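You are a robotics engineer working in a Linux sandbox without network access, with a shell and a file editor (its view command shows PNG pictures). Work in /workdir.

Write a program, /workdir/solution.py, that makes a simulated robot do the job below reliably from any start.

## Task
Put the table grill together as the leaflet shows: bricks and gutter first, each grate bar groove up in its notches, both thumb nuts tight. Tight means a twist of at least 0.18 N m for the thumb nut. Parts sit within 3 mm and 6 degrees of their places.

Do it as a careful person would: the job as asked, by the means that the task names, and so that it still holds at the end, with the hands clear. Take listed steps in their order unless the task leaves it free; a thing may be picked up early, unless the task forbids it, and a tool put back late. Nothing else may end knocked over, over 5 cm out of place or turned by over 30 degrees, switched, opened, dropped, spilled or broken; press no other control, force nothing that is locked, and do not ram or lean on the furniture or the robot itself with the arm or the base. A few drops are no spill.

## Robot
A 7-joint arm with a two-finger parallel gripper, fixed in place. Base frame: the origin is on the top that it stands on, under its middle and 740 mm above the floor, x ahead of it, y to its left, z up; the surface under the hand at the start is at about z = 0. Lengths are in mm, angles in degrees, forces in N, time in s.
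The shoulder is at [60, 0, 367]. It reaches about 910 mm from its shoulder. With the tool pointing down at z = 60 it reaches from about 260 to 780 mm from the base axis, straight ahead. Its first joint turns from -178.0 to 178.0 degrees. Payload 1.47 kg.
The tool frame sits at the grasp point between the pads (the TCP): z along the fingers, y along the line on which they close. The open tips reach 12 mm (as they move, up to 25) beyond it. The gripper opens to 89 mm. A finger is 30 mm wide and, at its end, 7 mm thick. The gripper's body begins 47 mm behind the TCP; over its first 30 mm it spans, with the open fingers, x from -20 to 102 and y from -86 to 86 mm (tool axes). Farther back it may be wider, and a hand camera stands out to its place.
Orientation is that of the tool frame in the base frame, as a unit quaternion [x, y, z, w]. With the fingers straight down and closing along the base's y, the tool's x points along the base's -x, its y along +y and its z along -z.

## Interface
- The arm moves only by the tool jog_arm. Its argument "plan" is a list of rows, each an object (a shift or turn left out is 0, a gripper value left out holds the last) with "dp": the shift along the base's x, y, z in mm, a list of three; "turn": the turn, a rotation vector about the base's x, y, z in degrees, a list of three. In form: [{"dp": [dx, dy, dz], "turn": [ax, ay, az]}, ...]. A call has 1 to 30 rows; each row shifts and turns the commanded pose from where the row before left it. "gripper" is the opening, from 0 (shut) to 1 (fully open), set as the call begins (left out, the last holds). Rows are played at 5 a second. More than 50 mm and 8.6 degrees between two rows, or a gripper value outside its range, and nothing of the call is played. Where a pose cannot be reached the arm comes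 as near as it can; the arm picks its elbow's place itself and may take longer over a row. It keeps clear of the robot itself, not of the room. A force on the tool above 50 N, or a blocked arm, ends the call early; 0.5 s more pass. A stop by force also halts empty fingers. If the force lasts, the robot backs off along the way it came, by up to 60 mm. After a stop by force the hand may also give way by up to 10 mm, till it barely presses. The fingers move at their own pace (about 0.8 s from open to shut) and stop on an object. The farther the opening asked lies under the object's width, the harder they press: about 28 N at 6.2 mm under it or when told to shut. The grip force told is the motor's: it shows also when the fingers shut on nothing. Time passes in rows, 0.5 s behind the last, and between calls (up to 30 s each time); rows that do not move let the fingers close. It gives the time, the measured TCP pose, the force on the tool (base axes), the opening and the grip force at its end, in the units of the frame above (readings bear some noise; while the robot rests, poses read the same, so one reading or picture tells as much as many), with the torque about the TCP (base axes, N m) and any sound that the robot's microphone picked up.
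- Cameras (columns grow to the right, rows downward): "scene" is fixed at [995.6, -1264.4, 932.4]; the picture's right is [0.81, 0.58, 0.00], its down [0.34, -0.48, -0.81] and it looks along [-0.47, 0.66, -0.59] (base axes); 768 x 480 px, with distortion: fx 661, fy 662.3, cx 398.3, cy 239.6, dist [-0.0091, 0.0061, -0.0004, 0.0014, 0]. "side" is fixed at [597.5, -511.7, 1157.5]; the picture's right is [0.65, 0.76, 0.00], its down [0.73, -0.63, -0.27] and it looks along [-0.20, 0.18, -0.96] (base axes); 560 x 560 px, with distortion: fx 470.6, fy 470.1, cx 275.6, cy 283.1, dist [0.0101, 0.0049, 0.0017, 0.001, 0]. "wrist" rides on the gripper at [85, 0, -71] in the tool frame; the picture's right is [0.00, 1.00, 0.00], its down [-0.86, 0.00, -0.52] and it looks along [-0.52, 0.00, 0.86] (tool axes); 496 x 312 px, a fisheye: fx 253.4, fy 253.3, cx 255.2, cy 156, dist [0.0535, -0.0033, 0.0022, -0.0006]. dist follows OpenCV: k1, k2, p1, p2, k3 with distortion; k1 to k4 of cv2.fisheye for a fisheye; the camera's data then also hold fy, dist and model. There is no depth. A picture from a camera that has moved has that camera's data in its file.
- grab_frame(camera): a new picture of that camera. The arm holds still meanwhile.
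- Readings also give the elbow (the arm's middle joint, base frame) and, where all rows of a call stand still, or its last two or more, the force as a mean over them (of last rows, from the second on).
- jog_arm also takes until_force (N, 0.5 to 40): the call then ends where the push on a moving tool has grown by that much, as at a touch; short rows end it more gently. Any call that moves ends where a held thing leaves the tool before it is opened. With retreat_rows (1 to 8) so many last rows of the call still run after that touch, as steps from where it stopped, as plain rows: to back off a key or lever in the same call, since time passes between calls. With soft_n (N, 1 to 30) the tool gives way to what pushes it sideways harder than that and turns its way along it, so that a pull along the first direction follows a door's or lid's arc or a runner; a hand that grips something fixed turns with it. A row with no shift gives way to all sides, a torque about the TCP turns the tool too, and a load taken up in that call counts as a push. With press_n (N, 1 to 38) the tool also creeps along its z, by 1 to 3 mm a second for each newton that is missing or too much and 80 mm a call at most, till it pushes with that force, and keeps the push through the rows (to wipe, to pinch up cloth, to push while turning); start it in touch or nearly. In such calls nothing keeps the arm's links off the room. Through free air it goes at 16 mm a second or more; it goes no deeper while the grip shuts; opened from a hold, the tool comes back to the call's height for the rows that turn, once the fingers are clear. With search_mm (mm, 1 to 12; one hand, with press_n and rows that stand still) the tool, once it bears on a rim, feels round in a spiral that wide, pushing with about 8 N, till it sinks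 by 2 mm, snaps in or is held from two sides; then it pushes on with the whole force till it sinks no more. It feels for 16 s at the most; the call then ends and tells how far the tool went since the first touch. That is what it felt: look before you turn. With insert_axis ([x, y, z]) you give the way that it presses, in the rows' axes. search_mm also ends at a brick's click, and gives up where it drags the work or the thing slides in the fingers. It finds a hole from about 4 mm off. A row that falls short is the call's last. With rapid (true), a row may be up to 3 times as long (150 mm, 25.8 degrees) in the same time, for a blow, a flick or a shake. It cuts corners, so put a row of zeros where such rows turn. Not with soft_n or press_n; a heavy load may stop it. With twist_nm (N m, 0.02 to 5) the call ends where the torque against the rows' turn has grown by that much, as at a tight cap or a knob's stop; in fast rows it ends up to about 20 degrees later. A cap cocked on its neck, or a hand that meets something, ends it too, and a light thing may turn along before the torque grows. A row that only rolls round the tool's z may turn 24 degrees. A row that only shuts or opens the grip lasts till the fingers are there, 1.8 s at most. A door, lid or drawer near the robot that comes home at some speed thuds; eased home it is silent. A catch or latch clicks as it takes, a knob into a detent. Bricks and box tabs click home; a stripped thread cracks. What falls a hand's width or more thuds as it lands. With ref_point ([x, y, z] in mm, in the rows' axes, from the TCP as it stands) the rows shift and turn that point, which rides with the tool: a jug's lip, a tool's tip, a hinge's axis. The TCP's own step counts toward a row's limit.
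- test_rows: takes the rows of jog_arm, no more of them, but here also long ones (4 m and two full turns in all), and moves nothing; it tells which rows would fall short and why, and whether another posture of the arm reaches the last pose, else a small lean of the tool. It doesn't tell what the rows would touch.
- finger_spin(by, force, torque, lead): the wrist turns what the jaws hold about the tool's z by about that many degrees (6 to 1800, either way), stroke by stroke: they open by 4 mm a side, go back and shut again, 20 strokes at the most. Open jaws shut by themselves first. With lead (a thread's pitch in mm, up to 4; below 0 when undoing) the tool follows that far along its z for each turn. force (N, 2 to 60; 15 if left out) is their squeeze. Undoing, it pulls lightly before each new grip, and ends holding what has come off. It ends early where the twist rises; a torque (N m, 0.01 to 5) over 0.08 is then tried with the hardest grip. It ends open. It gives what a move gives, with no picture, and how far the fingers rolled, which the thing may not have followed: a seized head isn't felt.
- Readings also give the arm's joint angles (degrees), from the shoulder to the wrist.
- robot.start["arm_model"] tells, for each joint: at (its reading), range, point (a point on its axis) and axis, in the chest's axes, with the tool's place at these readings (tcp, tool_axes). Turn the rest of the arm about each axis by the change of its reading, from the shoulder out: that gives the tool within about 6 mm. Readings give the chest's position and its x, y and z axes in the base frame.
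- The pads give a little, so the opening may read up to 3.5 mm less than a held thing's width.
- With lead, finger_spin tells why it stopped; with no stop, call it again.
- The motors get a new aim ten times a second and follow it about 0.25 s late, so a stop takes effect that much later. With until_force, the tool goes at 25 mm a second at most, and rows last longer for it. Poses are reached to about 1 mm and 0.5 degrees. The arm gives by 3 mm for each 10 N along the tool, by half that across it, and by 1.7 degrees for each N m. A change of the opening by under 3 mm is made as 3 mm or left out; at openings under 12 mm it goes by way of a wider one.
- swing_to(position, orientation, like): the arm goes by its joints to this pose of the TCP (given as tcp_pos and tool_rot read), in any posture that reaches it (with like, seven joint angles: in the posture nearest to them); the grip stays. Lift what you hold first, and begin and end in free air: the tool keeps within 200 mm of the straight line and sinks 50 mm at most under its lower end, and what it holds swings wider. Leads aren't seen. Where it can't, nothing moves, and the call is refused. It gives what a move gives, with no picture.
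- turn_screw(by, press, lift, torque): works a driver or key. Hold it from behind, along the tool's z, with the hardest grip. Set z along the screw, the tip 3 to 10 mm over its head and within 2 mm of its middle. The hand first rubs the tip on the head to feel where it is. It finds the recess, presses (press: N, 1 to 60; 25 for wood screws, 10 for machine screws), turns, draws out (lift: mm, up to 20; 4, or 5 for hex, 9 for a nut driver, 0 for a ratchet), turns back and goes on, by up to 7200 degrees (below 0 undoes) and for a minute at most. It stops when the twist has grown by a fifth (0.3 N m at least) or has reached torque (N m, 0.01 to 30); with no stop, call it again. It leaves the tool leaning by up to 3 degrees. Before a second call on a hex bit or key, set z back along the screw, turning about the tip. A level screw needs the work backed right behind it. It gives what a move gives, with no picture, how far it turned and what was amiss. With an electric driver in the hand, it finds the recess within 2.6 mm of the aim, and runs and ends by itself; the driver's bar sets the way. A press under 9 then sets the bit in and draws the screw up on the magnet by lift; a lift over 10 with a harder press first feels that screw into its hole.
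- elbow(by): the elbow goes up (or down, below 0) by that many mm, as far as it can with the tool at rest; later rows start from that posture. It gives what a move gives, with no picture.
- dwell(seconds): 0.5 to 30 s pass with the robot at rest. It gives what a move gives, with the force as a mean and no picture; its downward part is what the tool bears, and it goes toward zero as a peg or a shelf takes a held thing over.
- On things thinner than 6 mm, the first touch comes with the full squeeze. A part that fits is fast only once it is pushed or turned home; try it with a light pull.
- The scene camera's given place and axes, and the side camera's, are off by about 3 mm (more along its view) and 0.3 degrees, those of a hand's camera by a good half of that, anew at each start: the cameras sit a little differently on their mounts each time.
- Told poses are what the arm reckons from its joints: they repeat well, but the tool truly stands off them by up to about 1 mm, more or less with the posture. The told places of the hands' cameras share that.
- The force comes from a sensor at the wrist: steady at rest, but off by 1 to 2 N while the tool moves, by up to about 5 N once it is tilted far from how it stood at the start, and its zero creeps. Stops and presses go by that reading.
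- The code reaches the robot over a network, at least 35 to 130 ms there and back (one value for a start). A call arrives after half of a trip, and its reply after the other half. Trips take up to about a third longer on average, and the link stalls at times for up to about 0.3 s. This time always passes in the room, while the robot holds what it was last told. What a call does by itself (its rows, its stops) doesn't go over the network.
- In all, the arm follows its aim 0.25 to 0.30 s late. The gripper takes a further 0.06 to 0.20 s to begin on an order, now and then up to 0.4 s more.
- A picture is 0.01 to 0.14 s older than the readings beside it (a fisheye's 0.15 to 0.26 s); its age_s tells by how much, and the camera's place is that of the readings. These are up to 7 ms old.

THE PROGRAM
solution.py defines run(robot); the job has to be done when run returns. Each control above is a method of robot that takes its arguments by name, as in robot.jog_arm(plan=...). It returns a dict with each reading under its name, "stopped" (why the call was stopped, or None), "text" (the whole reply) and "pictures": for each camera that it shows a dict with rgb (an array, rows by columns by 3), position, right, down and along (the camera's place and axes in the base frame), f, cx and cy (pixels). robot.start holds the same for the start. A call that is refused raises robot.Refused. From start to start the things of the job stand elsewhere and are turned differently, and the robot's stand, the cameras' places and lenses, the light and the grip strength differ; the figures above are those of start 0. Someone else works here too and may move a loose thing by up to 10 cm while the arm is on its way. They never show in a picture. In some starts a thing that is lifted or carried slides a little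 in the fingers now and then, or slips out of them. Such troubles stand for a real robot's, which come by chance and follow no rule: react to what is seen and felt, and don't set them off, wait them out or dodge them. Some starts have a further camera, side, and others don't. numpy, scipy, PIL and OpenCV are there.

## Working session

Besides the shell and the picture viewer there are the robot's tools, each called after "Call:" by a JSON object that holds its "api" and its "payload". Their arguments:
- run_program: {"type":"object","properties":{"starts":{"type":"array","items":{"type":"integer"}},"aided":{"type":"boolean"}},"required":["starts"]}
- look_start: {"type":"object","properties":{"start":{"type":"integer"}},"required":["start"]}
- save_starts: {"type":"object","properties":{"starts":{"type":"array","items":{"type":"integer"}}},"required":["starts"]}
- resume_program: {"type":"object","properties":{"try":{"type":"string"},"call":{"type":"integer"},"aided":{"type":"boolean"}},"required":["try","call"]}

Start 0 reads:
t: 0.0
tcp_pos: [378.0, -267.2, 375.6]
tool_rot: [0.0, 1.0, 0.0, 0.0]
ft_force: [0.0, 0.0, 0.0]
wrist_torque: [0.0, 0.0, 0.0]
gripper_width: 88.8
gripper_force: 0.0
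joint angles: [-41.3, -12.0, 1.1, 121.6, 0.3, 70.3, 139.7]
elbow: [54.0, 6.9, 665.1]
chest position: [-0.1, 0.2, 367.1]
chest axes: [[1.0, 0.0004, 0.0], [-0.0004, 1.0, 0.0], [0.0, 0.0, 1.0]]
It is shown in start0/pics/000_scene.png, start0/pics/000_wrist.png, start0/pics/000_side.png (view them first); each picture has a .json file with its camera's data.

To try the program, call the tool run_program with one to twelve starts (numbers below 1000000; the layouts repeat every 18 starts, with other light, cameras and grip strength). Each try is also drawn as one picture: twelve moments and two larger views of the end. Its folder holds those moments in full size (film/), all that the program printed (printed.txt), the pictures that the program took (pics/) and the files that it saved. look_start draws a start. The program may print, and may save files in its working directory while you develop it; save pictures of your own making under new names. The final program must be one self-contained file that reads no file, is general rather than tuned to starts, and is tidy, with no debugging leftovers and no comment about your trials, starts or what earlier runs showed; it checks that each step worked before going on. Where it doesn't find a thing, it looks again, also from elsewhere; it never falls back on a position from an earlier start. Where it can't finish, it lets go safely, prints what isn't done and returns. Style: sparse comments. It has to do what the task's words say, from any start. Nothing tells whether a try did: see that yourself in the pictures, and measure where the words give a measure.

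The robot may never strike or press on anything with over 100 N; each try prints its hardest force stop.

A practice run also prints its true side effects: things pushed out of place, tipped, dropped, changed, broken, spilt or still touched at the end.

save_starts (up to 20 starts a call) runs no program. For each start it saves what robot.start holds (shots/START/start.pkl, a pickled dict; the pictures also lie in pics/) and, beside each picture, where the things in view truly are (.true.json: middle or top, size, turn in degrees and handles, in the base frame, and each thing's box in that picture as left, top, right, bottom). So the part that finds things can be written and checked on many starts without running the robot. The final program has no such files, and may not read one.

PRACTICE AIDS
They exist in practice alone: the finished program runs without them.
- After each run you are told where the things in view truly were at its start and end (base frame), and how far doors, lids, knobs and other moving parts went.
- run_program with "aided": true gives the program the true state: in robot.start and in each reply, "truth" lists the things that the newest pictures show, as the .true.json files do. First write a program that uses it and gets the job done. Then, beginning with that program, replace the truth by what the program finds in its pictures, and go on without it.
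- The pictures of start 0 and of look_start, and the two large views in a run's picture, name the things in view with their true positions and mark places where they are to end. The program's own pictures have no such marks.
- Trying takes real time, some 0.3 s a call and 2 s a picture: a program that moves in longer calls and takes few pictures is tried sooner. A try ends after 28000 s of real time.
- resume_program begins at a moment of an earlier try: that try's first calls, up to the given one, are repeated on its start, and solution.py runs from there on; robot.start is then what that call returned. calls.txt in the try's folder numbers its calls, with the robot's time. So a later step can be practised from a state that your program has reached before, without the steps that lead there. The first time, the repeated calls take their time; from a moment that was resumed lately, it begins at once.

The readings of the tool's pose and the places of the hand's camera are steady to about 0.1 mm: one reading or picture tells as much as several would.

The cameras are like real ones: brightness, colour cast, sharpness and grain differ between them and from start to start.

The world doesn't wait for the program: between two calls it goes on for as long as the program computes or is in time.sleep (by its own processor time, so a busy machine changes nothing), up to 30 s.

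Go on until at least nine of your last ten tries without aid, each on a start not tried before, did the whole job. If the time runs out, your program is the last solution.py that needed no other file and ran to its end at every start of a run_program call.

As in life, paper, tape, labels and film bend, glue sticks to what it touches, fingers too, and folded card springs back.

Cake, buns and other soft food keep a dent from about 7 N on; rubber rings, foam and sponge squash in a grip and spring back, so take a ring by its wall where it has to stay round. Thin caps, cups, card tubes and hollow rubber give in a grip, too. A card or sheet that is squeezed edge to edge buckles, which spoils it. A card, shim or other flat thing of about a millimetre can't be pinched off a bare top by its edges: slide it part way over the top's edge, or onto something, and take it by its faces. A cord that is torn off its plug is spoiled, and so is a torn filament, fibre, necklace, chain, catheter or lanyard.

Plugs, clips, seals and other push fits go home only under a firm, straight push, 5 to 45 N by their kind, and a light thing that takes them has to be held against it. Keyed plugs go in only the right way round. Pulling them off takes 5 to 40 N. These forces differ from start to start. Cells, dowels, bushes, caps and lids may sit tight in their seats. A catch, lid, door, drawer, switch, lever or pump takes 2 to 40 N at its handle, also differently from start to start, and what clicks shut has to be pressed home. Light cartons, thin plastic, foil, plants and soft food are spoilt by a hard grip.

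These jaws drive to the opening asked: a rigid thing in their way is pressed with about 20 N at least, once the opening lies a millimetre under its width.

```bash
cd /workdir; ls -laR . | head -50; nproc; free -g; python3 -c "import cv2, scipy, numpy; print(cv2.__version__, scipy.__version__, numpy.__version__)"; for f in start0/pics/*.json; do echo $f; cat $f; echo; done
```

```text
.:
total 16
drwxr-xr-x  4 agent agent 4096 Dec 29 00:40 .
drwxr-xr-x 22 root  root  4096 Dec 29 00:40 ..
drwxr-xr-x  2 agent agent 4096 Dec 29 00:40 pics
drwxr-xr-x  3 agent agent 4096 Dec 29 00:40 start0

./pics:
total 8
drwxr-xr-x 2 agent agent 4096 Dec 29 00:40 .
drwxr-xr-x 4 agent agent 4096 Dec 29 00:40 ..

./start0:
total 12
drwxr-xr-x 3 agent agent 4096 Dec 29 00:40 .
drwxr-xr-x 4 agent agent 4096 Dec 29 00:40 ..
drwxr-xr-x 2 agent agent 4096 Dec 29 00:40 pics

./start0/pics:
total 1288
drwxr-xr-x 2 agent agent   4096 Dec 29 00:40 .
drwxr-xr-x 3 agent agent   4096 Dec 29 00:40 ..
-rw-r--r-- 1 agent agent    274 Jan  1  1970 000_scene.json
-rw-r--r-- 1 agent agent 598277 Jan  1  1970 000_scene.png
-rw-r--r-- 1 agent agent    271 Jan  1  1970 000_side.json
-rw-r--r-- 1 agent agent 470318 Jan  1  1970 000_side.png
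-rw-r--r-- 1 agent agent    270 Jan  1  1970 000_wrist.json
-rw-r--r-- 1 agent agent 222721 Jan  1  1970 000_wrist.png
2
               total        used        free      shared  buff/cache   available
Mem:               3           0           3           0           0           3
Swap:              0           0           0
4.12.0 1.16.1 2.3.5
start0/pics/000_scene.json
{"position": [995.6, -1264.4, 932.4], "right": [0.8142, 0.5806, 0.0], "down": [0.3414, -0.4788, -0.8088], "along": [-0.4696, 0.6585, -0.588], "f": 661.0, "cx": 398.3, "cy": 239.6, "fy": 662.3, "dist": [-0.0091, 0.0061, -0.0004, 0.0014, 0], "model": "radial", "age_s": 0.082}
start0/pics/000_side.json
{"position": [597.5, -511.7, 1157.5], "right": [0.654, 0.7565, 0.0], "down": [0.7284, -0.6298, -0.2698], "along": [-0.2041, 0.1764, -0.9629], "f": 470.6, "cx": 275.6, "cy": 283.1, "fy": 470.1, "dist": [0.0101, 0.0049, 0.0017, 0.001, 0], "model": "radial", "age_s": 0.088}
start0/pics/000_wrist.json
{"position": [293.3, -267.6, 446.4], "right": [0.0009, 1.0, 0.0011], "down": [0.8551, -0.0013, 0.5185], "along": [0.5185, 0.0004, -0.8551], "f": 253.4, "cx": 255.2, "cy": 156.0, "fy": 253.3, "dist": [0.0535, -0.0033, 0.0022, -0.0006], "model": "fisheye", "age_s": 0.188}
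```

View /workdir/start0/pics/000_scene.png

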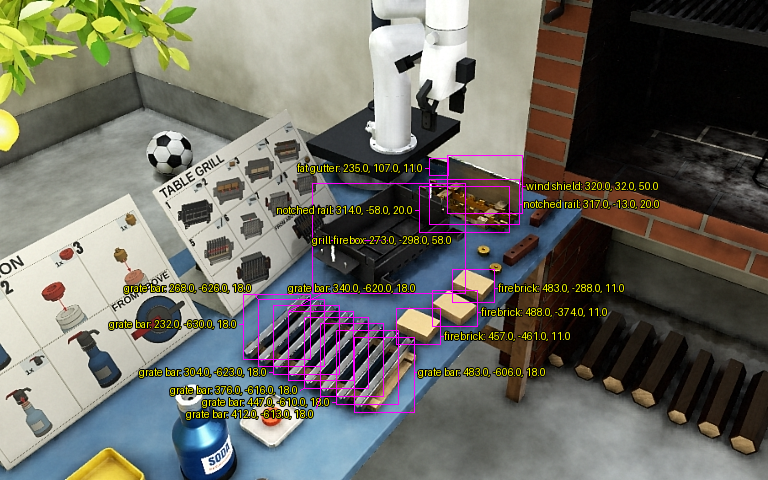

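View /workdir/start0/pics/000_wrist.png

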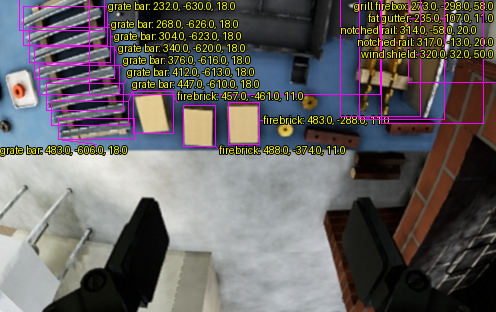

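View /workdir/start0/pics/000_side.png

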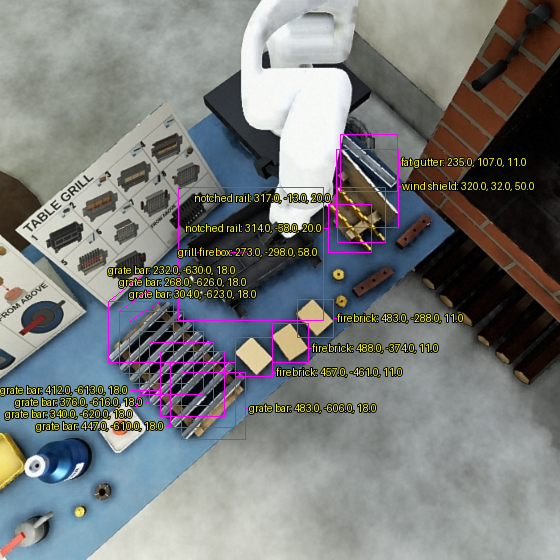

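Call:
{"api": "save_starts", "payload": {"starts": [0,1,2,3,4,5,6,7,8,9,10,11,12,13,14,15,16,17]}}

```text
shots/0: start.pkl, pics/000_scene.true.json, pics/000_wrist.true.json, pics/000_side.true.json
shots/1: start.pkl, pics/000_scene.true.json, pics/000_wrist.true.json, pics/000_side.true.json
shots/2: start.pkl, pics/000_scene.true.json, pics/000_wrist.true.json, pics/000_side.true.json
shots/3: start.pkl, pics/000_scene.true.json, pics/000_wrist.true.json, pics/000_side.true.json
shots/4: start.pkl, pics/000_scene.true.json, pics/000_wrist.true.json, pics/000_side.true.json
shots/5: start.pkl, pics/000_scene.true.json, pics/000_wrist.true.json, pics/000_side.true.json
shots/6: start.pkl, pics/000_scene.true.json, pics/000_wrist.true.json, pics/000_side.true.json
shots/7: start.pkl, pics/000_scene.true.json, pics/000_wrist.true.json, pics/000_side.true.json
shots/8: start.pkl, pics/000_scene.true.json, pics/000_wrist.true.json, pics/000_side.true.json
shots/9: start.pkl, pics/000_scene.true.json, pics/000_wrist.true.json, pics/000_side.true.json
shots/10: start.pkl, pics/000_scene.true.json, pics/000_wrist.true.json, pics/000_side.true.json
shots/11: start.pkl, pics/000_scene.true.json, pics/000_wrist.true.json, pics/000_side.true.json
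shots/12: start.pkl, pics/000_scene.true.json, pics/000_wrist.true.json, pics/000_side.true.json
shots/13: start.pkl, pics/000_scene.true.json, pics/000_wrist.true.json, pics/000_side.true.json
shots/14: start.pkl, pics/000_scene.true.json, pics/000_wrist.true.json, pics/000_side.true.json
shots/15: start.pkl, pics/000_scene.true.json, pics/000_wrist.true.json, pics/000_side.true.json
shots/16: start.pkl, pics/000_scene.true.json, pics/000_wrist.true.json, pics/000_side.true.json
shots/17: start.pkl, pics/000_scene.true.json, pics/000_wrist.true.json, pics/000_side.true.json
```

```bash
cd /workdir; ls -R shots/0 shots/1; cat shots/0/pics/000_scene.true.json; echo; python3 -c "
import pickle
d=pickle.load(open('shots/0/start.pkl','rb'))
for k,v in d.items():
    if k=='pictures':
        for c,p in v.items(): print(c,{a:(b if a!='rgb' else b.shape) for a,b in p.items()})
    else: print(k,v)
"
```

```text
shots/0:
pics
start.pkl

shots/0/pics:
000_scene.json
000_scene.png
000_scene.true.json
000_side.json
000_side.png
000_side.true.json
000_wrist.json
000_wrist.png
000_wrist.true.json

shots/1:
pics
start.pkl

shots/1/pics:
000_scene.json
000_scene.png
000_scene.true.json
000_side.json
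000_side.png
000_side.true.json
000_wrist.json
000_wrist.png
000_wrist.true.json
{"time_s": 0.0, "things": [{"name": "grill firebox", "centre": [273.0, -298.0, 58.0], "size": [356.0, 226.0, 116.0], "yaw": 85.0, "tilt": 0, "foot_top_z": [0.0, 116.0], "box": [312, 183, 465, 293]}, {"name": "firebrick", "centre": [457.0, -461.0, 11.0], "size": [74.0, 54.0, 22.0], "yaw": -177.0, "tilt": 0, "foot_top_z": [0.0, 22.0], "box": [396, 308, 440, 344]}, {"name": "firebrick", "centre": [488.0, -374.0, 11.0], "size": [74.0, 54.0, 22.0], "yaw": 174.0, "tilt": 0, "foot_top_z": [0.0, 22.0], "box": [432, 290, 477, 326]}, {"name": "firebrick", "centre": [483.0, -288.0, 11.0], "size": [74.0, 54.0, 22.0], "yaw": -179.0, "tilt": 0, "foot_top_z": [0.0, 22.0], "box": [452, 269, 494, 302]}, {"name": "fat gutter", "centre": [235.0, 107.0, 11.0], "size": [240.0, 26.0, 22.0], "yaw": -177.0, "tilt": 0, "foot_top_z": [0.0, 22.0], "box": [429, 158, 448, 175]}, {"name": "notched rail", "centre": [314.0, -58.0, 20.0], "size": [270.0, 6.0, 29.0], "yaw": 176.0, "tilt": 0, "foot_top_z": [6.0, 35.0], "box": [419, 186, 509, 232]}, {"name": "notched rail", "centre": [317.0, -13.0, 20.0], "size": [270.0, 6.0, 29.0], "yaw": 176.0, "tilt": 0, "foot_top_z": [6.0, 35.0], "box": [429, 179, 519, 224]}, {"name": "wind shield", "centre": [320.0, 32.0, 50.0], "size": [220.0, 8.0, 88.0], "yaw": 176.0, "tilt": 1, "foot_top_z": [6.0, 94.0], "box": [447, 155, 522, 213]}, {"name": "grate bar", "centre": [483.0, -606.0, 18.0], "size": [16.0, 190.0, 21.0], "yaw": -175.0, "tilt": 0, "foot_top_z": [7.0, 28.0], "box": [354, 337, 414, 412]}, {"name": "grate bar", "centre": [447.0, -610.0, 18.0], "size": [16.0, 190.0, 21.0], "yaw": -175.0, "tilt": 0, "foot_top_z": [7.0, 28.0], "box": [336, 330, 398, 404]}, {"name": "grate bar", "centre":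 [412.0, -613.0, 18.0], "size": [16.0, 190.0, 21.0], "yaw": -175.0, "tilt": 0, "foot_top_z": [7.0, 28.0], "box": [320, 323, 383, 396]}, {"name": "grate bar", "centre": [376.0, -616.0, 18.0], "size": [16.0, 190.0, 21.0], "yaw": -175.0, "tilt": 0, "foot_top_z": [7.0, 28.0], "box": [304, 317, 368, 388]}, {"name": "grate bar", "centre": [340.0, -620.0, 18.0], "size": [16.0, 190.0, 21.0], "yaw": -175.0, "tilt": 0, "foot_top_z": [7.0, 28.0], "box": [288, 311, 353, 380]}, {"name": "grate bar", "centre": [304.0, -623.0, 18.0], "size": [16.0, 190.0, 21.0], "yaw": -175.0, "tilt": 0, "foot_top_z": [7.0, 28.0], "box": [273, 305, 339, 374]}, {"name": "grate bar", "centre": [268.0, -626.0, 18.0], "size": [16.0, 190.0, 21.0], "yaw": -175.0, "tilt": 0, "foot_top_z": [7.0, 28.0], "box": [258, 299, 324, 366]}, {"name": "grate bar", "centre": [232.0, -630.0, 18.0], "size": [16.0, 190.0, 21.0], "yaw": -175.0, "tilt": 0, "foot_top_z": [7.0, 28.0], "box": [243, 294, 310, 359]}]}
stopped None
text t: 0.0
tcp_pos: [378.0, -267.2, 375.6]
tool_rot: [0.0, 1.0, 0.0, 0.0]
ft_force: [0.0, 0.0, 0.0]
wrist_torque: [0.0, 0.0, 0.0]
gripper_width: 88.8
gripper_force: 0.0
joint angles: [-41.3, -12.0, 1.1, 121.6, 0.3, 70.3, 139.7]
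elbow: [54.0, 6.9, 665.1]
chest position: [-0.1, 0.2, 367.1]
chest axes: [[1.0, 0.0004, 0.0], [-0.0004, 1.0, 0.0], [0.0, 0.0, 1.0]]
t 0.0
tcp_pos [378.0, -267.2, 375.6]
tool_rot [0.0, 1.0, 0.0, 0.0]
ft_force [0.0, 0.0, 0.0]
wrist_torque [0.0, 0.0, 0.0]
gripper_width 88.8
gripper_force 0.0
joint angles [-41.3, -12.0, 1.1, 121.6, 0.3, 70.3, 139.7]
elbow [54.0, 6.9, 665.1]
chest position [-0.1, 0.2, 367.1]
chest axes [[1.0, 0.0004, 0.0], [-0.0004, 1.0, 0.0], [0.0, 0.0, 1.0]]
scene {'position': array([  995.6, -1264.4,   932.4]), 'right': array([0.8142, 0.5806, 0.    ]), 'down': array([ 0.3414, -0.4788, -0.8088]), 'along': array([-0.4696,  0.6585, -0.588 ]), 'f': 661.0, 'cx': 398.3, 'cy': 239.6, 'fy': 662.3, 'dist': array([-0.0091,  0.0061, -0.0004,  0.0014,  0.    ]), 'model': 'radial', 'age_s': 0.082, 'rgb': (480, 768, 3)}
wrist {'position': array([ 293.3, -267.6,  446.4]), 'right': array([9.0e-04, 1.0e+00, 1.1e-03]), 'down': array([ 0.8551, -0.0013,  0.5185]), 'along': array([ 5.185e-01,  4.000e-04, -8.551e-01]), 'f': 253.4, 'cx': 255.2, 'cy': 156.0, 'fy': 253.3, 'dist': array([ 0.0535, -0.0033,  0.0022, -0.0006]), 'model': 'fisheye', 'age_s': 0.188, 'rgb': (312, 496, 3)}
side {'position': array([ 597.5, -511.7, 1157.5]), 'right': array([0.654 , 0.7565, 0.    ]), 'down': array([ 0.7284, -0.6298, -0.2698]), 'along': array([-0.2041,  0.1764, -0.9629]), 'f': 470.6, 'cx': 275.6, 'cy': 283.1, 'fy': 470.1, 'dist': array([0.0101, 0.0049, 0.0017, 0.001 , 0.    ]), 'model': 'radial', 'age_s': 0.088, 'rgb': (560, 560, 3)}
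arm_model {'at': [-41.3, -11.98, 1.13, 121.62, 0.28, 70.32, 139.73], 'range': [[-175.0, 175.0], [-116.0, 118.0], [-175.0, 175.0], [-3.0, 181.0], [-175.0, 175.0], [-95.0, 178.0], [-175.0, 175.0]], 'point': [[60.0, 0.0, 0.0], [60.0, 0.0, 0.0], [14.3, 40.1, 286.7], [53.6, 7.0, 297.5], [319.7, -218.1, 255.4], [319.7, -218.1, 255.4], [377.8, -267.3, 158.4]], 'axis': [[0.0, 0.0, 1.0], [0.66, 0.7513, 0.0], [-0.156, 0.137, 0.9782], [0.6454, 0.7638, -0.0041], [0.7185, -0.6089, -0.3362], [0.6467, 0.7627, 0.0006], [0.0008, 0.0001, -1.0]], 'slides': [False, False, False, False, False, False, False], 'tcp': [377.9, -267.2, 8.6], 'tool_axes': [[-1.0, 0.0004, -0.0008], [0.0004, 1.0, 0.0001], [0.0008, 0.0001, -1.0]]}
```

```bash
cd /workdir; python3 -c "
import json,glob,pickle
for s in range(18):
    d=pickle.load(open(f'shots/{s}/start.pkl','rb'))
    print('=====',s,d['tcp_pos'],d['tool_rot'],[k for k in ('scene','side','wrist') if k in d], d['scene']['position'], d['side']['position'] if 'side' in d else None)
    seen={}
    for c in ('scene','side','wrist'):
        try: t=json.load(open(f'shots/{s}/pics/000_{c}.true.json'))
        except: continue
        for th in t['things']:
            seen[(th['name'],tuple(th['centre']))]=th
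    for k,th in sorted(seen.items()):
        print('  ',th['name'],th['centre'],th['size'],th['yaw'],th['tilt'],th['foot_top_z'],{a:b for a,b in th.items() if a not in ('name','centre','size','yaw','tilt','foot_top_z','box')} or '')
"
```

```text
Traceback (most recent call last):
  File "<string>", line 5, in <module>
    print('=====',s,d['tcp_pos'],d['tool_rot'],[k for k in ('scene','side','wrist') if k in d], d['scene']['position'], d['side']['position'] if 'side' in d else None)
                                                                                                ~^^^^^^^^^
KeyError: 'scene'
```

View /workdir/shots/0/pics/000_scene.png

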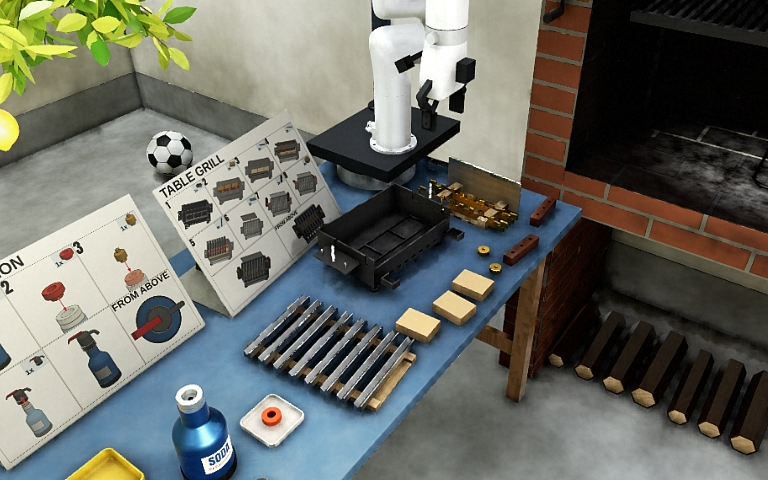

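```bash
cd /workdir; python3 -c "
import json,glob,pickle
for s in range(18):
    d=pickle.load(open(f'shots/{s}/start.pkl','rb'))
    p=d['pictures']
    print('=====',s,d['tcp_pos'],d['tool_rot'],list(p), p['scene']['position'], p['side']['position'] if 'side' in p else None)
    seen={}
    for c in ('scene','side','wrist'):
        try: t=json.load(open(f'shots/{s}/pics/000_{c}.true.json'))
        except: continue
        for th in t['things']:
            seen[(th['name'],tuple(th['centre']))]=th
    for k,th in sorted(seen.items()):
        print('  ',th['name'],*[int(v) for v in th['centre']],'|',*[int(v) for v in th['size']],'|',th['yaw'],th['tilt'],{a:b for a,b in th.items() if a not in ('name','centre','size','yaw','tilt','foot_top_z','box')} or '')
"
```

```text
===== 0 [378.0, -267.2, 375.6] [0.0, 1.0, 0.0, 0.0] ['scene', 'wrist', 'side'] [  995.6 -1264.4   932.4] [ 597.5 -511.7 1157.5]
   fat gutter 235 107 11 | 240 26 22 | -177.0 0 
   firebrick 457 -461 11 | 74 54 22 | -177.0 0 
   firebrick 483 -288 11 | 74 54 22 | -179.0 0 
   firebrick 488 -374 11 | 74 54 22 | 174.0 0 
   grate bar 232 -630 18 | 16 190 21 | -175.0 0 
   grate bar 268 -626 18 | 16 190 21 | -175.0 0 
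   grate bar 304 -623 18 | 16 190 21 | -175.0 0 
   grate bar 340 -620 18 | 16 190 21 | -175.0 0 
   grate bar 376 -616 18 | 16 190 21 | -175.0 0 
   grate bar 412 -613 18 | 16 190 21 | -175.0 0 
   grate bar 447 -610 18 | 16 190 21 | -175.0 0 
   grate bar 483 -606 18 | 16 190 21 | -175.0 0 
   grill firebox 273 -298 58 | 356 226 116 | 85.0 0 
   notched rail 314 -58 20 | 270 6 29 | 176.0 0 
   notched rail 317 -13 20 | 270 6 29 | 176.0 0 
   wind shield 320 32 50 | 220 8 88 | 176.0 1 
===== 1 [296.3, -398.8, 350.5] [-0.001, 1.0, 0.0, 0.0] ['scene', 'wrist', 'side'] [  897.5 -1003.6  1200.8] [ 917.4 -329.1 1411.2]
   fat gutter 292 111 11 | 240 26 22 | 177.0 0 
   firebrick 466 -401 11 | 74 54 22 | -178.0 0 
   firebrick 485 -478 11 | 74 54 22 | -180.0 0 
   firebrick 488 -284 11 | 74 54 22 | -178.0 0 
   grate bar 170 -648 18 | 16 190 21 | -177.0 0 
   grate bar 206 -646 18 | 16 190 21 | -177.0 0 
   grate bar 242 -645 18 | 16 190 21 | -177.0 0 
   grate bar 278 -643 18 | 16 190 21 | -177.0 0 
   grate bar 314 -641 18 | 16 190 21 | -177.0 0 
   grate bar 350 -639 18 | 16 190 21 | -177.0 0 
   grate bar 385 -637 18 | 16 190 21 | -177.0 0 
   grate bar 421 -635 18 | 16 190 21 | -177.0 0 
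   grill firebox 288 -323 58 | 356 226 116 | 92.0 0 
   notched rail 269 -69 20 | 270 6 29 | 168.0 0 
   notched rail 278 -25 20 | 270 6 29 | 168.0 0 
   wind shield 288 20 50 | 220 8 88 | 168.0 1 
===== 2 [10.3, -469.4, 306.8] [0.0, 1.0, 0.001, 0.0] ['scene', 'wrist', 'side'] [ 764.1 -792.   943.7] [ 762.8 -350.4 1463. ]
   fat gutter 268 108 11 | 240 26 22 | -174.0 0 
   firebrick 463 -285 11 | 74 54 22 | 168.0 0 
   firebrick 471 -371 11 | 74 54 22 | 169.0 0 
   firebrick 479 -464 11 | 74 54 22 | -171.0 0 
   grate bar 225 -629 18 | 16 190 21 | 176.0 0 
   grate bar 261 -631 18 | 16 190 21 | 176.0 0 
   grate bar 297 -634 18 | 16 190 21 | 176.0 0 
   grate bar 333 -636 18 | 16 190 21 | 176.0 0 
   grate bar 369 -639 18 | 16 190 21 | 176.0 0 
   grate bar 405 -641 18 | 16 190 21 | 176.0 0 
   grate bar 440 -644 18 | 16 190 21 | 176.0 0 
   grate bar 476 -646 18 | 16 190 21 | 176.0 0 
   grill firebox 256 -311 58 | 356 226 116 | 85.0 0 
   notched rail 297 -27 20 | 270 6 29 | -174.0 0 
   notched rail 302 -72 20 | 270 6 29 | -174.0 0 
   wind shield 292 18 50 | 220 8 88 | -174.0 1 
===== 3 [212.1, -438.9, 360.6] [0.0, 1.0, 0.0, 0.0] ['scene', 'wrist', 'side'] [ 569.9 -895.4  992.4] [ 780.8  -37.7 1427.4]
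   fat gutter 255 56 11 | 240 26 22 | -178.0 0 
   firebrick 435 -347 11 | 74 54 22 | 180.0 0 
   firebrick 451 -509 11 | 74 54 22 | -177.0 0 
   firebrick 482 -419 11 | 74 54 22 | 179.0 0 
   grate bar 170 -685 18 | 16 190 21 | -178.0 0 
   grate bar 206 -683 18 | 16 190 21 | -178.0 0 
   grate bar 242 -682 18 | 16 190 21 | -178.0 0 
   grate bar 278 -681 18 | 16 190 21 | -178.0 0 
   grate bar 314 -680 18 | 16 190 21 | -178.0 0 
   grate bar 350 -678 18 | 16 190 21 | -178.0 0 
   grate bar 386 -677 18 | 16 190 21 | -178.0 0 
   grate bar 422 -676 18 | 16 190 21 | -178.0 0 
   grill firebox 243 -357 58 | 356 226 116 | 86.0 0 
   notched rail 287 -111 20 | 270 6 29 | 179.0 0 
   notched rail 288 -66 20 | 270 6 29 | 179.0 0 
   wind shield 289 -20 50 | 220 8 88 | 179.0 1 
===== 4 [456.1, -81.5, 358.6] [0.0, 1.0, -0.001, 0.001] ['scene', 'wrist', 'side'] [  782.3 -1072.    717.7] [ 796.5 -499.4 1469.4]
   fat gutter 338 99 11 | 240 26 22 | -179.0 0 
   firebrick 499 -281 11 | 74 54 22 | 175.0 0 
   firebrick 505 -376 11 | 74 54 22 | 168.0 0 
   firebrick 532 -466 11 | 74 54 22 | 178.0 0 
   grate bar 272 -592 18 | 16 190 21 | 169.0 0 
   grate bar 308 -598 18 | 16 190 21 | 169.0 0 
   grate bar 343 -605 18 | 16 190 21 | 169.0 0 
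   grate bar 379 -612 18 | 16 190 21 | 169.0 0 
   grate bar 414 -618 18 | 16 190 21 | 169.0 0 
   grate bar 449 -625 18 | 16 190 21 | 169.0 0 
   grate bar 485 -632 18 | 16 190 21 | 169.0 0 
   grate bar 520 -638 18 | 16 190 21 | 169.0 0 
   grill firebox 314 -294 58 | 356 226 116 | 95.0 0 
   notched rail 359 -21 20 | 270 6 29 | -176.0 0 
   notched rail 362 -65 20 | 270 6 29 | -176.0 0 
   wind shield 356 25 50 | 220 8 88 | -176.0 1 
===== 5 [315.1, -319.1, 383.5] [-0.001, 1.0, 0.0, 0.0] ['scene', 'wrist', 'side'] [ 1025.5 -1307.3   867.1] [ 691.4 -147.3 1145.4]
   fat gutter 302 105 11 | 240 26 22 | -173.0 0 
   firebrick 492 -375 11 | 74 54 22 | -177.0 0 
   firebrick 536 -303 11 | 74 54 22 | 178.0 0 
   firebrick 537 -467 11 | 74 54 22 | 169.0 0 
   grate bar 222 -629 18 | 16 190 21 | 176.0 0 
   grate bar 258 -631 18 | 16 190 21 | 176.0 0 
   grate bar 294 -633 18 | 16 190 21 | 176.0 0 
   grate bar 330 -636 18 | 16 190 21 | 176.0 0 
   grate bar 366 -638 18 | 16 190 21 | 176.0 0 
   grate bar 402 -640 18 | 16 190 21 | 176.0 0 
   grate bar 438 -643 18 | 16 190 21 | 176.0 0 
   grate bar 474 -645 18 | 16 190 21 | 176.0 0 
   grill firebox 310 -313 58 | 356 226 116 | 85.0 0 
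   notched rail 306 -17 20 | 270 6 29 | -174.0 0 
   notched rail 311 -62 20 | 270 6 29 | -174.0 0 
   wind shield 301 28 50 | 220 8 88 | -174.0 1 
===== 6 [433.3, -165.4, 357.3] [-0.001, 1.0, 0.0, 0.0] ['scene', 'wrist', 'side'] [  781.7 -1031.6   690.9] [ 711.2 -301.2 1108.3]
   fat gutter 266 88 11 | 240 26 22 | -174.0 0 
   firebrick 438 -289 11 | 74 54 22 | 179.0 0 
   firebrick 463 -481 11 | 74 54 22 | -175.0 0 
   firebrick 472 -376 11 | 74 54 22 | 164.0 0 
   grate bar 202 -631 18 | 16 190 21 | -179.0 0 
   grate bar 238 -631 18 | 16 190 21 | -179.0 0 
   grate bar 273 -630 18 | 16 190 21 | -179.0 0 
   grate bar 309 -630 18 | 16 190 21 | -179.0 0 
   grate bar 345 -629 18 | 16 190 21 | -179.0 0 
   grate bar 381 -629 18 | 16 190 21 | -179.0 0 
   grate bar 417 -628 18 | 16 190 21 | -179.0 0 
   grate bar 453 -628 18 | 16 190 21 | -179.0 0 
   grill firebox 262 -315 58 | 356 226 116 | 88.0 0 
   notched rail 294 -68 20 | 270 6 29 | 180.0 0 
   notched rail 295 -23 20 | 270 6 29 | 180.0 0 
   wind shield 295 23 50 | 220 8 88 | 180.0 1 
===== 7 [57.1, -466.0, 358.5] [-0.001, 1.0, -0.001, 0.0] ['scene', 'wrist', 'side'] [ 1094.4 -1012.8  1024.2] [ 590.7 -317.8 1114.1]
   fat gutter 346 82 11 | 240 26 22 | -180.0 0 
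   firebrick 473 -453 11 | 74 54 22 | -178.0 0 
   firebrick 475 -374 11 | 74 54 22 | -179.0 0 
   firebrick 490 -293 11 | 74 54 22 | 169.0 0 
   grate bar 232 -637 18 | 16 190 21 | 180.0 0 
   grate bar 268 -638 18 | 16 190 21 | 180.0 0 
   grate bar 304 -638 18 | 16 190 21 | 180.0 0 
   grate bar 340 -638 18 | 16 190 21 | 180.0 0 
   grate bar 376 -639 18 | 16 190 21 | 180.0 0 
   grate bar 412 -639 18 | 16 190 21 | 180.0 0 
   grate bar 448 -639 18 | 16 190 21 | 180.0 0 
   grate bar 484 -639 18 | 16 190 21 | 180.0 0 
   grill firebox 289 -312 58 | 356 226 116 | 91.0 0 
   notched rail 299 -45 20 | 270 6 29 | -176.0 0 
   notched rail 302 -90 20 | 270 6 29 | -176.0 0 
   wind shield 296 0 50 | 220 8 88 | -176.0 1 
===== 8 [170.2, -494.4, 366.0] [0.0, 1.0, 0.0, 0.0] ['scene', 'wrist', 'side'] [  875.3 -1068.4  1116.2] [ 551.1 -199.1 1121.7]
   fat gutter 336 101 11 | 240 26 22 | 180.0 0 
   firebrick 436 -287 11 | 74 54 22 | -174.0 0 
   firebrick 439 -379 11 | 74 54 22 | 172.0 0 
   firebrick 444 -474 11 | 74 54 22 | 164.0 0 
   grate bar 192 -622 18 | 16 190 21 | 177.0 0 
   grate bar 228 -624 18 | 16 190 21 | 177.0 0 
   grate bar 264 -626 18 | 16 190 21 | 177.0 0 
   grate bar 300 -627 18 | 16 190 21 | 177.0 0 
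   grate bar 336 -629 18 | 16 190 21 | 177.0 0 
   grate bar 372 -631 18 | 16 190 21 | 177.0 0 
   grate bar 408 -633 18 | 16 190 21 | 177.0 0 
   grate bar 444 -635 18 | 16 190 21 | 177.0 0 
   grill firebox 257 -318 58 | 356 226 116 | 87.0 0 
   notched rail 310 -23 20 | 270 6 29 | -178.0 0 
   notched rail 311 -68 20 | 270 6 29 | -178.0 0 
   wind shield 309 23 50 | 220 8 88 | -178.0 1 
===== 9 [268.1, -306.0, 339.7] [0.0, 1.0, 0.0, 0.0] ['scene', 'wrist', 'side'] [ 851.6 -777.4  904.6] [ 692.1 -204.7 1478.2]
   fat gutter 297 107 11 | 240 26 22 | 178.0 0 
   firebrick 440 -389 11 | 74 54 22 | 178.0 0 
   firebrick 469 -464 11 | 74 54 22 | -176.0 0 
   firebrick 477 -295 11 | 74 54 22 | 164.0 0 
   grate bar 183 -608 18 | 16 190 21 | 176.0 0 
   grate bar 219 -611 18 | 16 190 21 | 176.0 0 
   grate bar 255 -613 18 | 16 190 21 | 176.0 0 
   grate bar 291 -615 18 | 16 190 21 | 176.0 0 
   grate bar 327 -617 18 | 16 190 21 | 176.0 0 
   grate bar 363 -620 18 | 16 190 21 | 176.0 0 
   grate bar 399 -622 18 | 16 190 21 | 176.0 0 
   grate bar 434 -624 18 | 16 190 21 | 176.0 0 
   grill firebox 267 -287 58 | 356 226 116 | 89.0 0 
   notched rail 308 -12 20 | 270 6 29 | -177.0 0 
   notched rail 310 -57 20 | 270 6 29 | -177.0 0 
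   wind shield 306 33 50 | 220 8 88 | -177.0 1 
===== 10 [184.0, -327.5, 380.8] [0.0, 1.0, 0.001, 0.0] ['scene', 'wrist', 'side'] [ 557.7 -958.3  872.7] [ 718.5 -331.5 1100.4]
   fat gutter 349 110 11 | 240 26 22 | 177.0 0 
   firebrick 511 -387 11 | 74 54 22 | 172.0 0 
   firebrick 514 -478 11 | 74 54 22 | -158.0 0 
   firebrick 524 -301 11 | 74 54 22 | -169.0 0 
   grate bar 195 -612 18 | 16 190 21 | 174.0 0 
   grate bar 231 -615 18 | 16 190 21 | 174.0 0 
   grate bar 267 -619 18 | 16 190 21 | 174.0 0 
   grate bar 303 -622 18 | 16 190 21 | 174.0 0 
   grate bar 339 -626 18 | 16 190 21 | 174.0 0 
   grate bar 374 -630 18 | 16 190 21 | 174.0 0 
   grate bar 410 -633 18 | 16 190 21 | 174.0 0 
   grate bar 446 -637 18 | 16 190 21 | 174.0 0 
   grill firebox 330 -292 58 | 356 226 116 | 89.0 0 
   notched rail 303 -59 20 | 270 6 29 | 175.0 0 
   notched rail 307 -14 20 | 270 6 29 | 175.0 0 
   wind shield 311 31 50 | 220 8 88 | 175.0 1 
===== 11 [429.7, -161.3, 368.6] [0.0, 1.0, 0.0, 0.0] ['scene', 'wrist', 'side'] [  725.6 -1071.3   699.2] [ 556.2 -575.7 1103.3]
   fat gutter 346 50 11 | 240 26 22 | 175.0 0 
   firebrick 432 -425 11 | 74 54 22 | -171.0 0 
   firebrick 455 -505 11 | 74 54 22 | -178.0 0 
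   firebrick 470 -341 11 | 74 54 22 | 175.0 0 
   grate bar 155 -669 18 | 16 190 21 | -180.0 0 
   grate bar 191 -669 18 | 16 190 21 | -180.0 0 
   grate bar 227 -668 18 | 16 190 21 | -180.0 0 
   grate bar 263 -668 18 | 16 190 21 | -180.0 0 
   grate bar 299 -668 18 | 16 190 21 | -180.0 0 
   grate bar 335 -668 18 | 16 190 21 | -180.0 0 
   grate bar 371 -667 18 | 16 190 21 | -180.0 0 
   grate bar 407 -667 18 | 16 190 21 | -180.0 0 
   grill firebox 248 -364 58 | 356 226 116 | 87.0 0 
   notched rail 267 -74 20 | 270 6 29 | -174.0 0 
   notched rail 271 -118 20 | 270 6 29 | -174.0 0 
   wind shield 262 -28 50 | 220 8 88 | -174.0 1 
===== 12 [29.4, -508.5, 345.8] [0.0, 1.0, 0.0, 0.0] ['scene', 'wrist', 'side'] [  823.3 -1302.2   975.5] [ 676.2 -209.6 1076.6]
   fat gutter 243 25 11 | 240 26 22 | 179.0 0 
   firebrick 468 -519 11 | 74 54 22 | 177.0 0 
   firebrick 469 -335 11 | 74 54 22 | -172.0 0 
   firebrick 474 -428 11 | 74 54 22 | -179.0 0 
   grate bar 148 -695 18 | 16 190 21 | -175.0 0 
   grate bar 184 -692 18 | 16 190 21 | -175.0 0 
   grate bar 220 -689 18 | 16 190 21 | -175.0 0 
   grate bar 256 -686 18 | 16 190 21 | -175.0 0 
   grate bar 292 -683 18 | 16 190 21 | -175.0 0 
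   grate bar 328 -680 18 | 16 190 21 | -175.0 0 
   grate bar 364 -677 18 | 16 190 21 | -175.0 0 
   grate bar 399 -674 18 | 16 190 21 | -175.0 0 
   grill firebox 267 -361 58 | 356 226 116 | 101.0 0 
   notched rail 309 -122 20 | 270 6 29 | 174.0 0 
   notched rail 314 -77 20 | 270 6 29 | 174.0 0 
   wind shield 319 -32 50 | 220 8 88 | 174.0 1 
===== 13 [258.6, -422.9, 329.9] [0.001, 1.0, -0.001, 0.001] ['scene', 'wrist', 'side'] [ 605.4 -986.8  886.7] [ 561.7 -234.8 1175.8]
   fat gutter 274 118 11 | 240 26 22 | 178.0 0 
   firebrick 462 -479 11 | 74 54 22 | -173.0 0 
   firebrick 470 -287 11 | 74 54 22 | -169.0 0 
   firebrick 486 -388 11 | 74 54 22 | 174.0 0 
   grate bar 244 -644 18 | 16 190 21 | -179.0 0 
   grate bar 280 -643 18 | 16 190 21 | -179.0 0 
   grate bar 316 -642 18 | 16 190 21 | -179.0 0 
   grate bar 352 -641 18 | 16 190 21 | -179.0 0 
   grate bar 388 -640 18 | 16 190 21 | -179.0 0 
   grate bar 424 -639 18 | 16 190 21 | -179.0 0 
   grate bar 460 -638 18 | 16 190 21 | -179.0 0 
   grate bar 496 -637 18 | 16 190 21 | -179.0 0 
   grill firebox 274 -320 58 | 356 226 116 | 89.0 0 
   notched rail 320 -79 20 | 270 6 29 | 171.0 0 
   notched rail 327 -34 20 | 270 6 29 | 171.0 0 
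   wind shield 334 11 50 | 220 8 88 | 171.0 1 
===== 14 [388.7, -47.9, 356.5] [-0.001, 1.0, 0.0, 0.001] ['scene', 'wrist', 'side'] [ 1046.9 -1374.5  1304.7] [ 514.7 -473.5 1108.4]
   fat gutter 281 89 11 | 240 26 22 | -179.0 0 
   firebrick 461 -290 11 | 74 54 22 | -175.0 0 
   firebrick 483 -368 11 | 74 54 22 | -177.0 0 
   firebrick 492 -469 11 | 74 54 22 | 177.0 0 
   grate bar 145 -603 18 | 16 190 21 | -176.0 0 
   grate bar 181 -601 18 | 16 190 21 | -176.0 0 
   grate bar 217 -598 18 | 16 190 21 | -176.0 0 
   grate bar 253 -596 18 | 16 190 21 | -176.0 0 
   grate bar 289 -593 18 | 16 190 21 | -176.0 0 
   grate bar 325 -591 18 | 16 190 21 | -176.0 0 
   grate bar 361 -588 18 | 16 190 21 | -176.0 0 
   grate bar 397 -586 18 | 16 190 21 | -176.0 0 
   grill firebox 278 -290 58 | 356 226 116 | 88.0 0 
   notched rail 267 -59 20 | 270 6 29 | 177.0 0 
   notched rail 269 -14 20 | 270 6 29 | 177.0 0 
   wind shield 271 32 50 | 220 8 88 | 177.0 1 
===== 15 [380.0, -338.7, 319.4] [0.0, 1.0, 0.0, 0.0] ['scene', 'wrist', 'side'] [  596.6 -1013.5   844.3] [ 538.4 -442.9 1125.3]
   fat gutter 345 49 11 | 240 26 22 | -178.0 0 
   firebrick 436 -343 11 | 74 54 22 | 166.0 0 
   firebrick 458 -508 11 | 74 54 22 | 178.0 0 
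   firebrick 491 -425 11 | 74 54 22 | -172.0 0 
   grate bar 180 -647 18 | 16 190 21 | 169.0 0 
   grate bar 216 -654 18 | 16 190 21 | 169.0 0 
   grate bar 251 -661 18 | 16 190 21 | 169.0 0 
   grate bar 286 -667 18 | 16 190 21 | 169.0 0 
   grate bar 322 -674 18 | 16 190 21 | 169.0 0 
   grate bar 357 -681 18 | 16 190 21 | 169.0 0 
   grate bar 392 -688 18 | 16 190 21 | 169.0 0 
   grate bar 428 -695 18 | 16 190 21 | 169.0 0 
   grill firebox 255 -345 58 | 356 226 116 | 89.0 0 
   notched rail 300 -68 20 | 270 6 29 | -177.0 0 
   notched rail 303 -113 20 | 270 6 29 | -177.0 0 
   wind shield 298 -22 50 | 220 8 88 | -177.0 1 
===== 16 [0.6, -437.4, 370.3] [0.0, 1.0, 0.0, -0.001] ['scene', 'wrist', 'side'] [ 891.9 -833.8 1228.4] [ 590.4  -41.3 1069.2]
   fat gutter 274 100 11 | 240 26 22 | -172.0 0 
   firebrick 464 -384 11 | 74 54 22 | 160.0 0 
   firebrick 479 -471 11 | 74 54 22 | 175.0 0 
   firebrick 486 -290 11 | 74 54 22 | 178.0 0 
   grate bar 150 -621 18 | 16 190 21 | -180.0 0 
   grate bar 186 -621 18 | 16 190 21 | -180.0 0 
   grate bar 222 -620 18 | 16 190 21 | -180.0 0 
   grate bar 258 -620 18 | 16 190 21 | -180.0 0 
   grate bar 294 -620 18 | 16 190 21 | -180.0 0 
   grate bar 330 -620 18 | 16 190 21 | -180.0 0 
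   grate bar 366 -619 18 | 16 190 21 | -180.0 0 
   grate bar 402 -619 18 | 16 190 21 | -180.0 0 
   grill firebox 258 -308 58 | 356 226 116 | 85.0 0 
   notched rail 329 -67 20 | 270 6 29 | 179.0 0 
   notched rail 330 -22 20 | 270 6 29 | 179.0 0 
   wind shield 330 23 50 | 220 8 88 | 179.0 1 
===== 17 [195.4, -450.2, 373.1] [0.0, 1.0, 0.0, 0.0] ['scene', 'wrist', 'side'] [ 799.  -917.5  785.8] [ 670.6 -371.1 1099.4]
   fat gutter 303 95 11 | 240 26 22 | 174.0 0 
   firebrick 462 -384 11 | 74 54 22 | 170.0 0 
   firebrick 487 -475 11 | 74 54 22 | 173.0 0 
   firebrick 488 -284 11 | 74 54 22 | -173.0 0 
   grate bar 147 -640 18 | 16 190 21 | -174.0 0 
   grate bar 183 -636 18 | 16 190 21 | -174.0 0 
   grate bar 219 -632 18 | 16 190 21 | -174.0 0 
   grate bar 255 -629 18 | 16 190 21 | -174.0 0 
   grate bar 290 -625 18 | 16 190 21 | -174.0 0 
   grate bar 326 -621 18 | 16 190 21 | -174.0 0 
   grate bar 362 -617 18 | 16 190 21 | -174.0 0 
   grate bar 398 -613 18 | 16 190 21 | -174.0 0 
   grill firebox 275 -308 58 | 356 226 116 | 95.0 0 
   notched rail 291 -23 20 | 270 6 29 | -178.0 0 
   notched rail 293 -68 20 | 270 6 29 | -178.0 0 
   wind shield 290 23 50 | 220 8 88 | -178.0 1 
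```

```bash
cd /workdir; mkdir -p v; cat > up.py <<'E'
import sys,cv2
# up.py src dst scale [l t r b]
im=cv2.imread(sys.argv[1]); s=float(sys.argv[3])
if len(sys.argv)>4:
    l,t,r,b=map(int,sys.argv[4:8]); im=im[t:b,l:r]
cv2.imwrite(sys.argv[2],cv2.resize(im,None,fx=s,fy=s,interpolation=cv2.INTER_CUBIC))
E
python3 -c "
import cv2,numpy as np
ims=[cv2.imread(f'shots/{s}/pics/000_scene.png') for s in (2,4,9,17)]
cv2.imwrite('v/a.png',np.vstack([np.hstack(ims[:2]),np.hstack(ims[2:])]))
"; python3 up.py shots/0/pics/000_scene.png v/b.png 5 140 100 360 330
```

```text
(no output)
```

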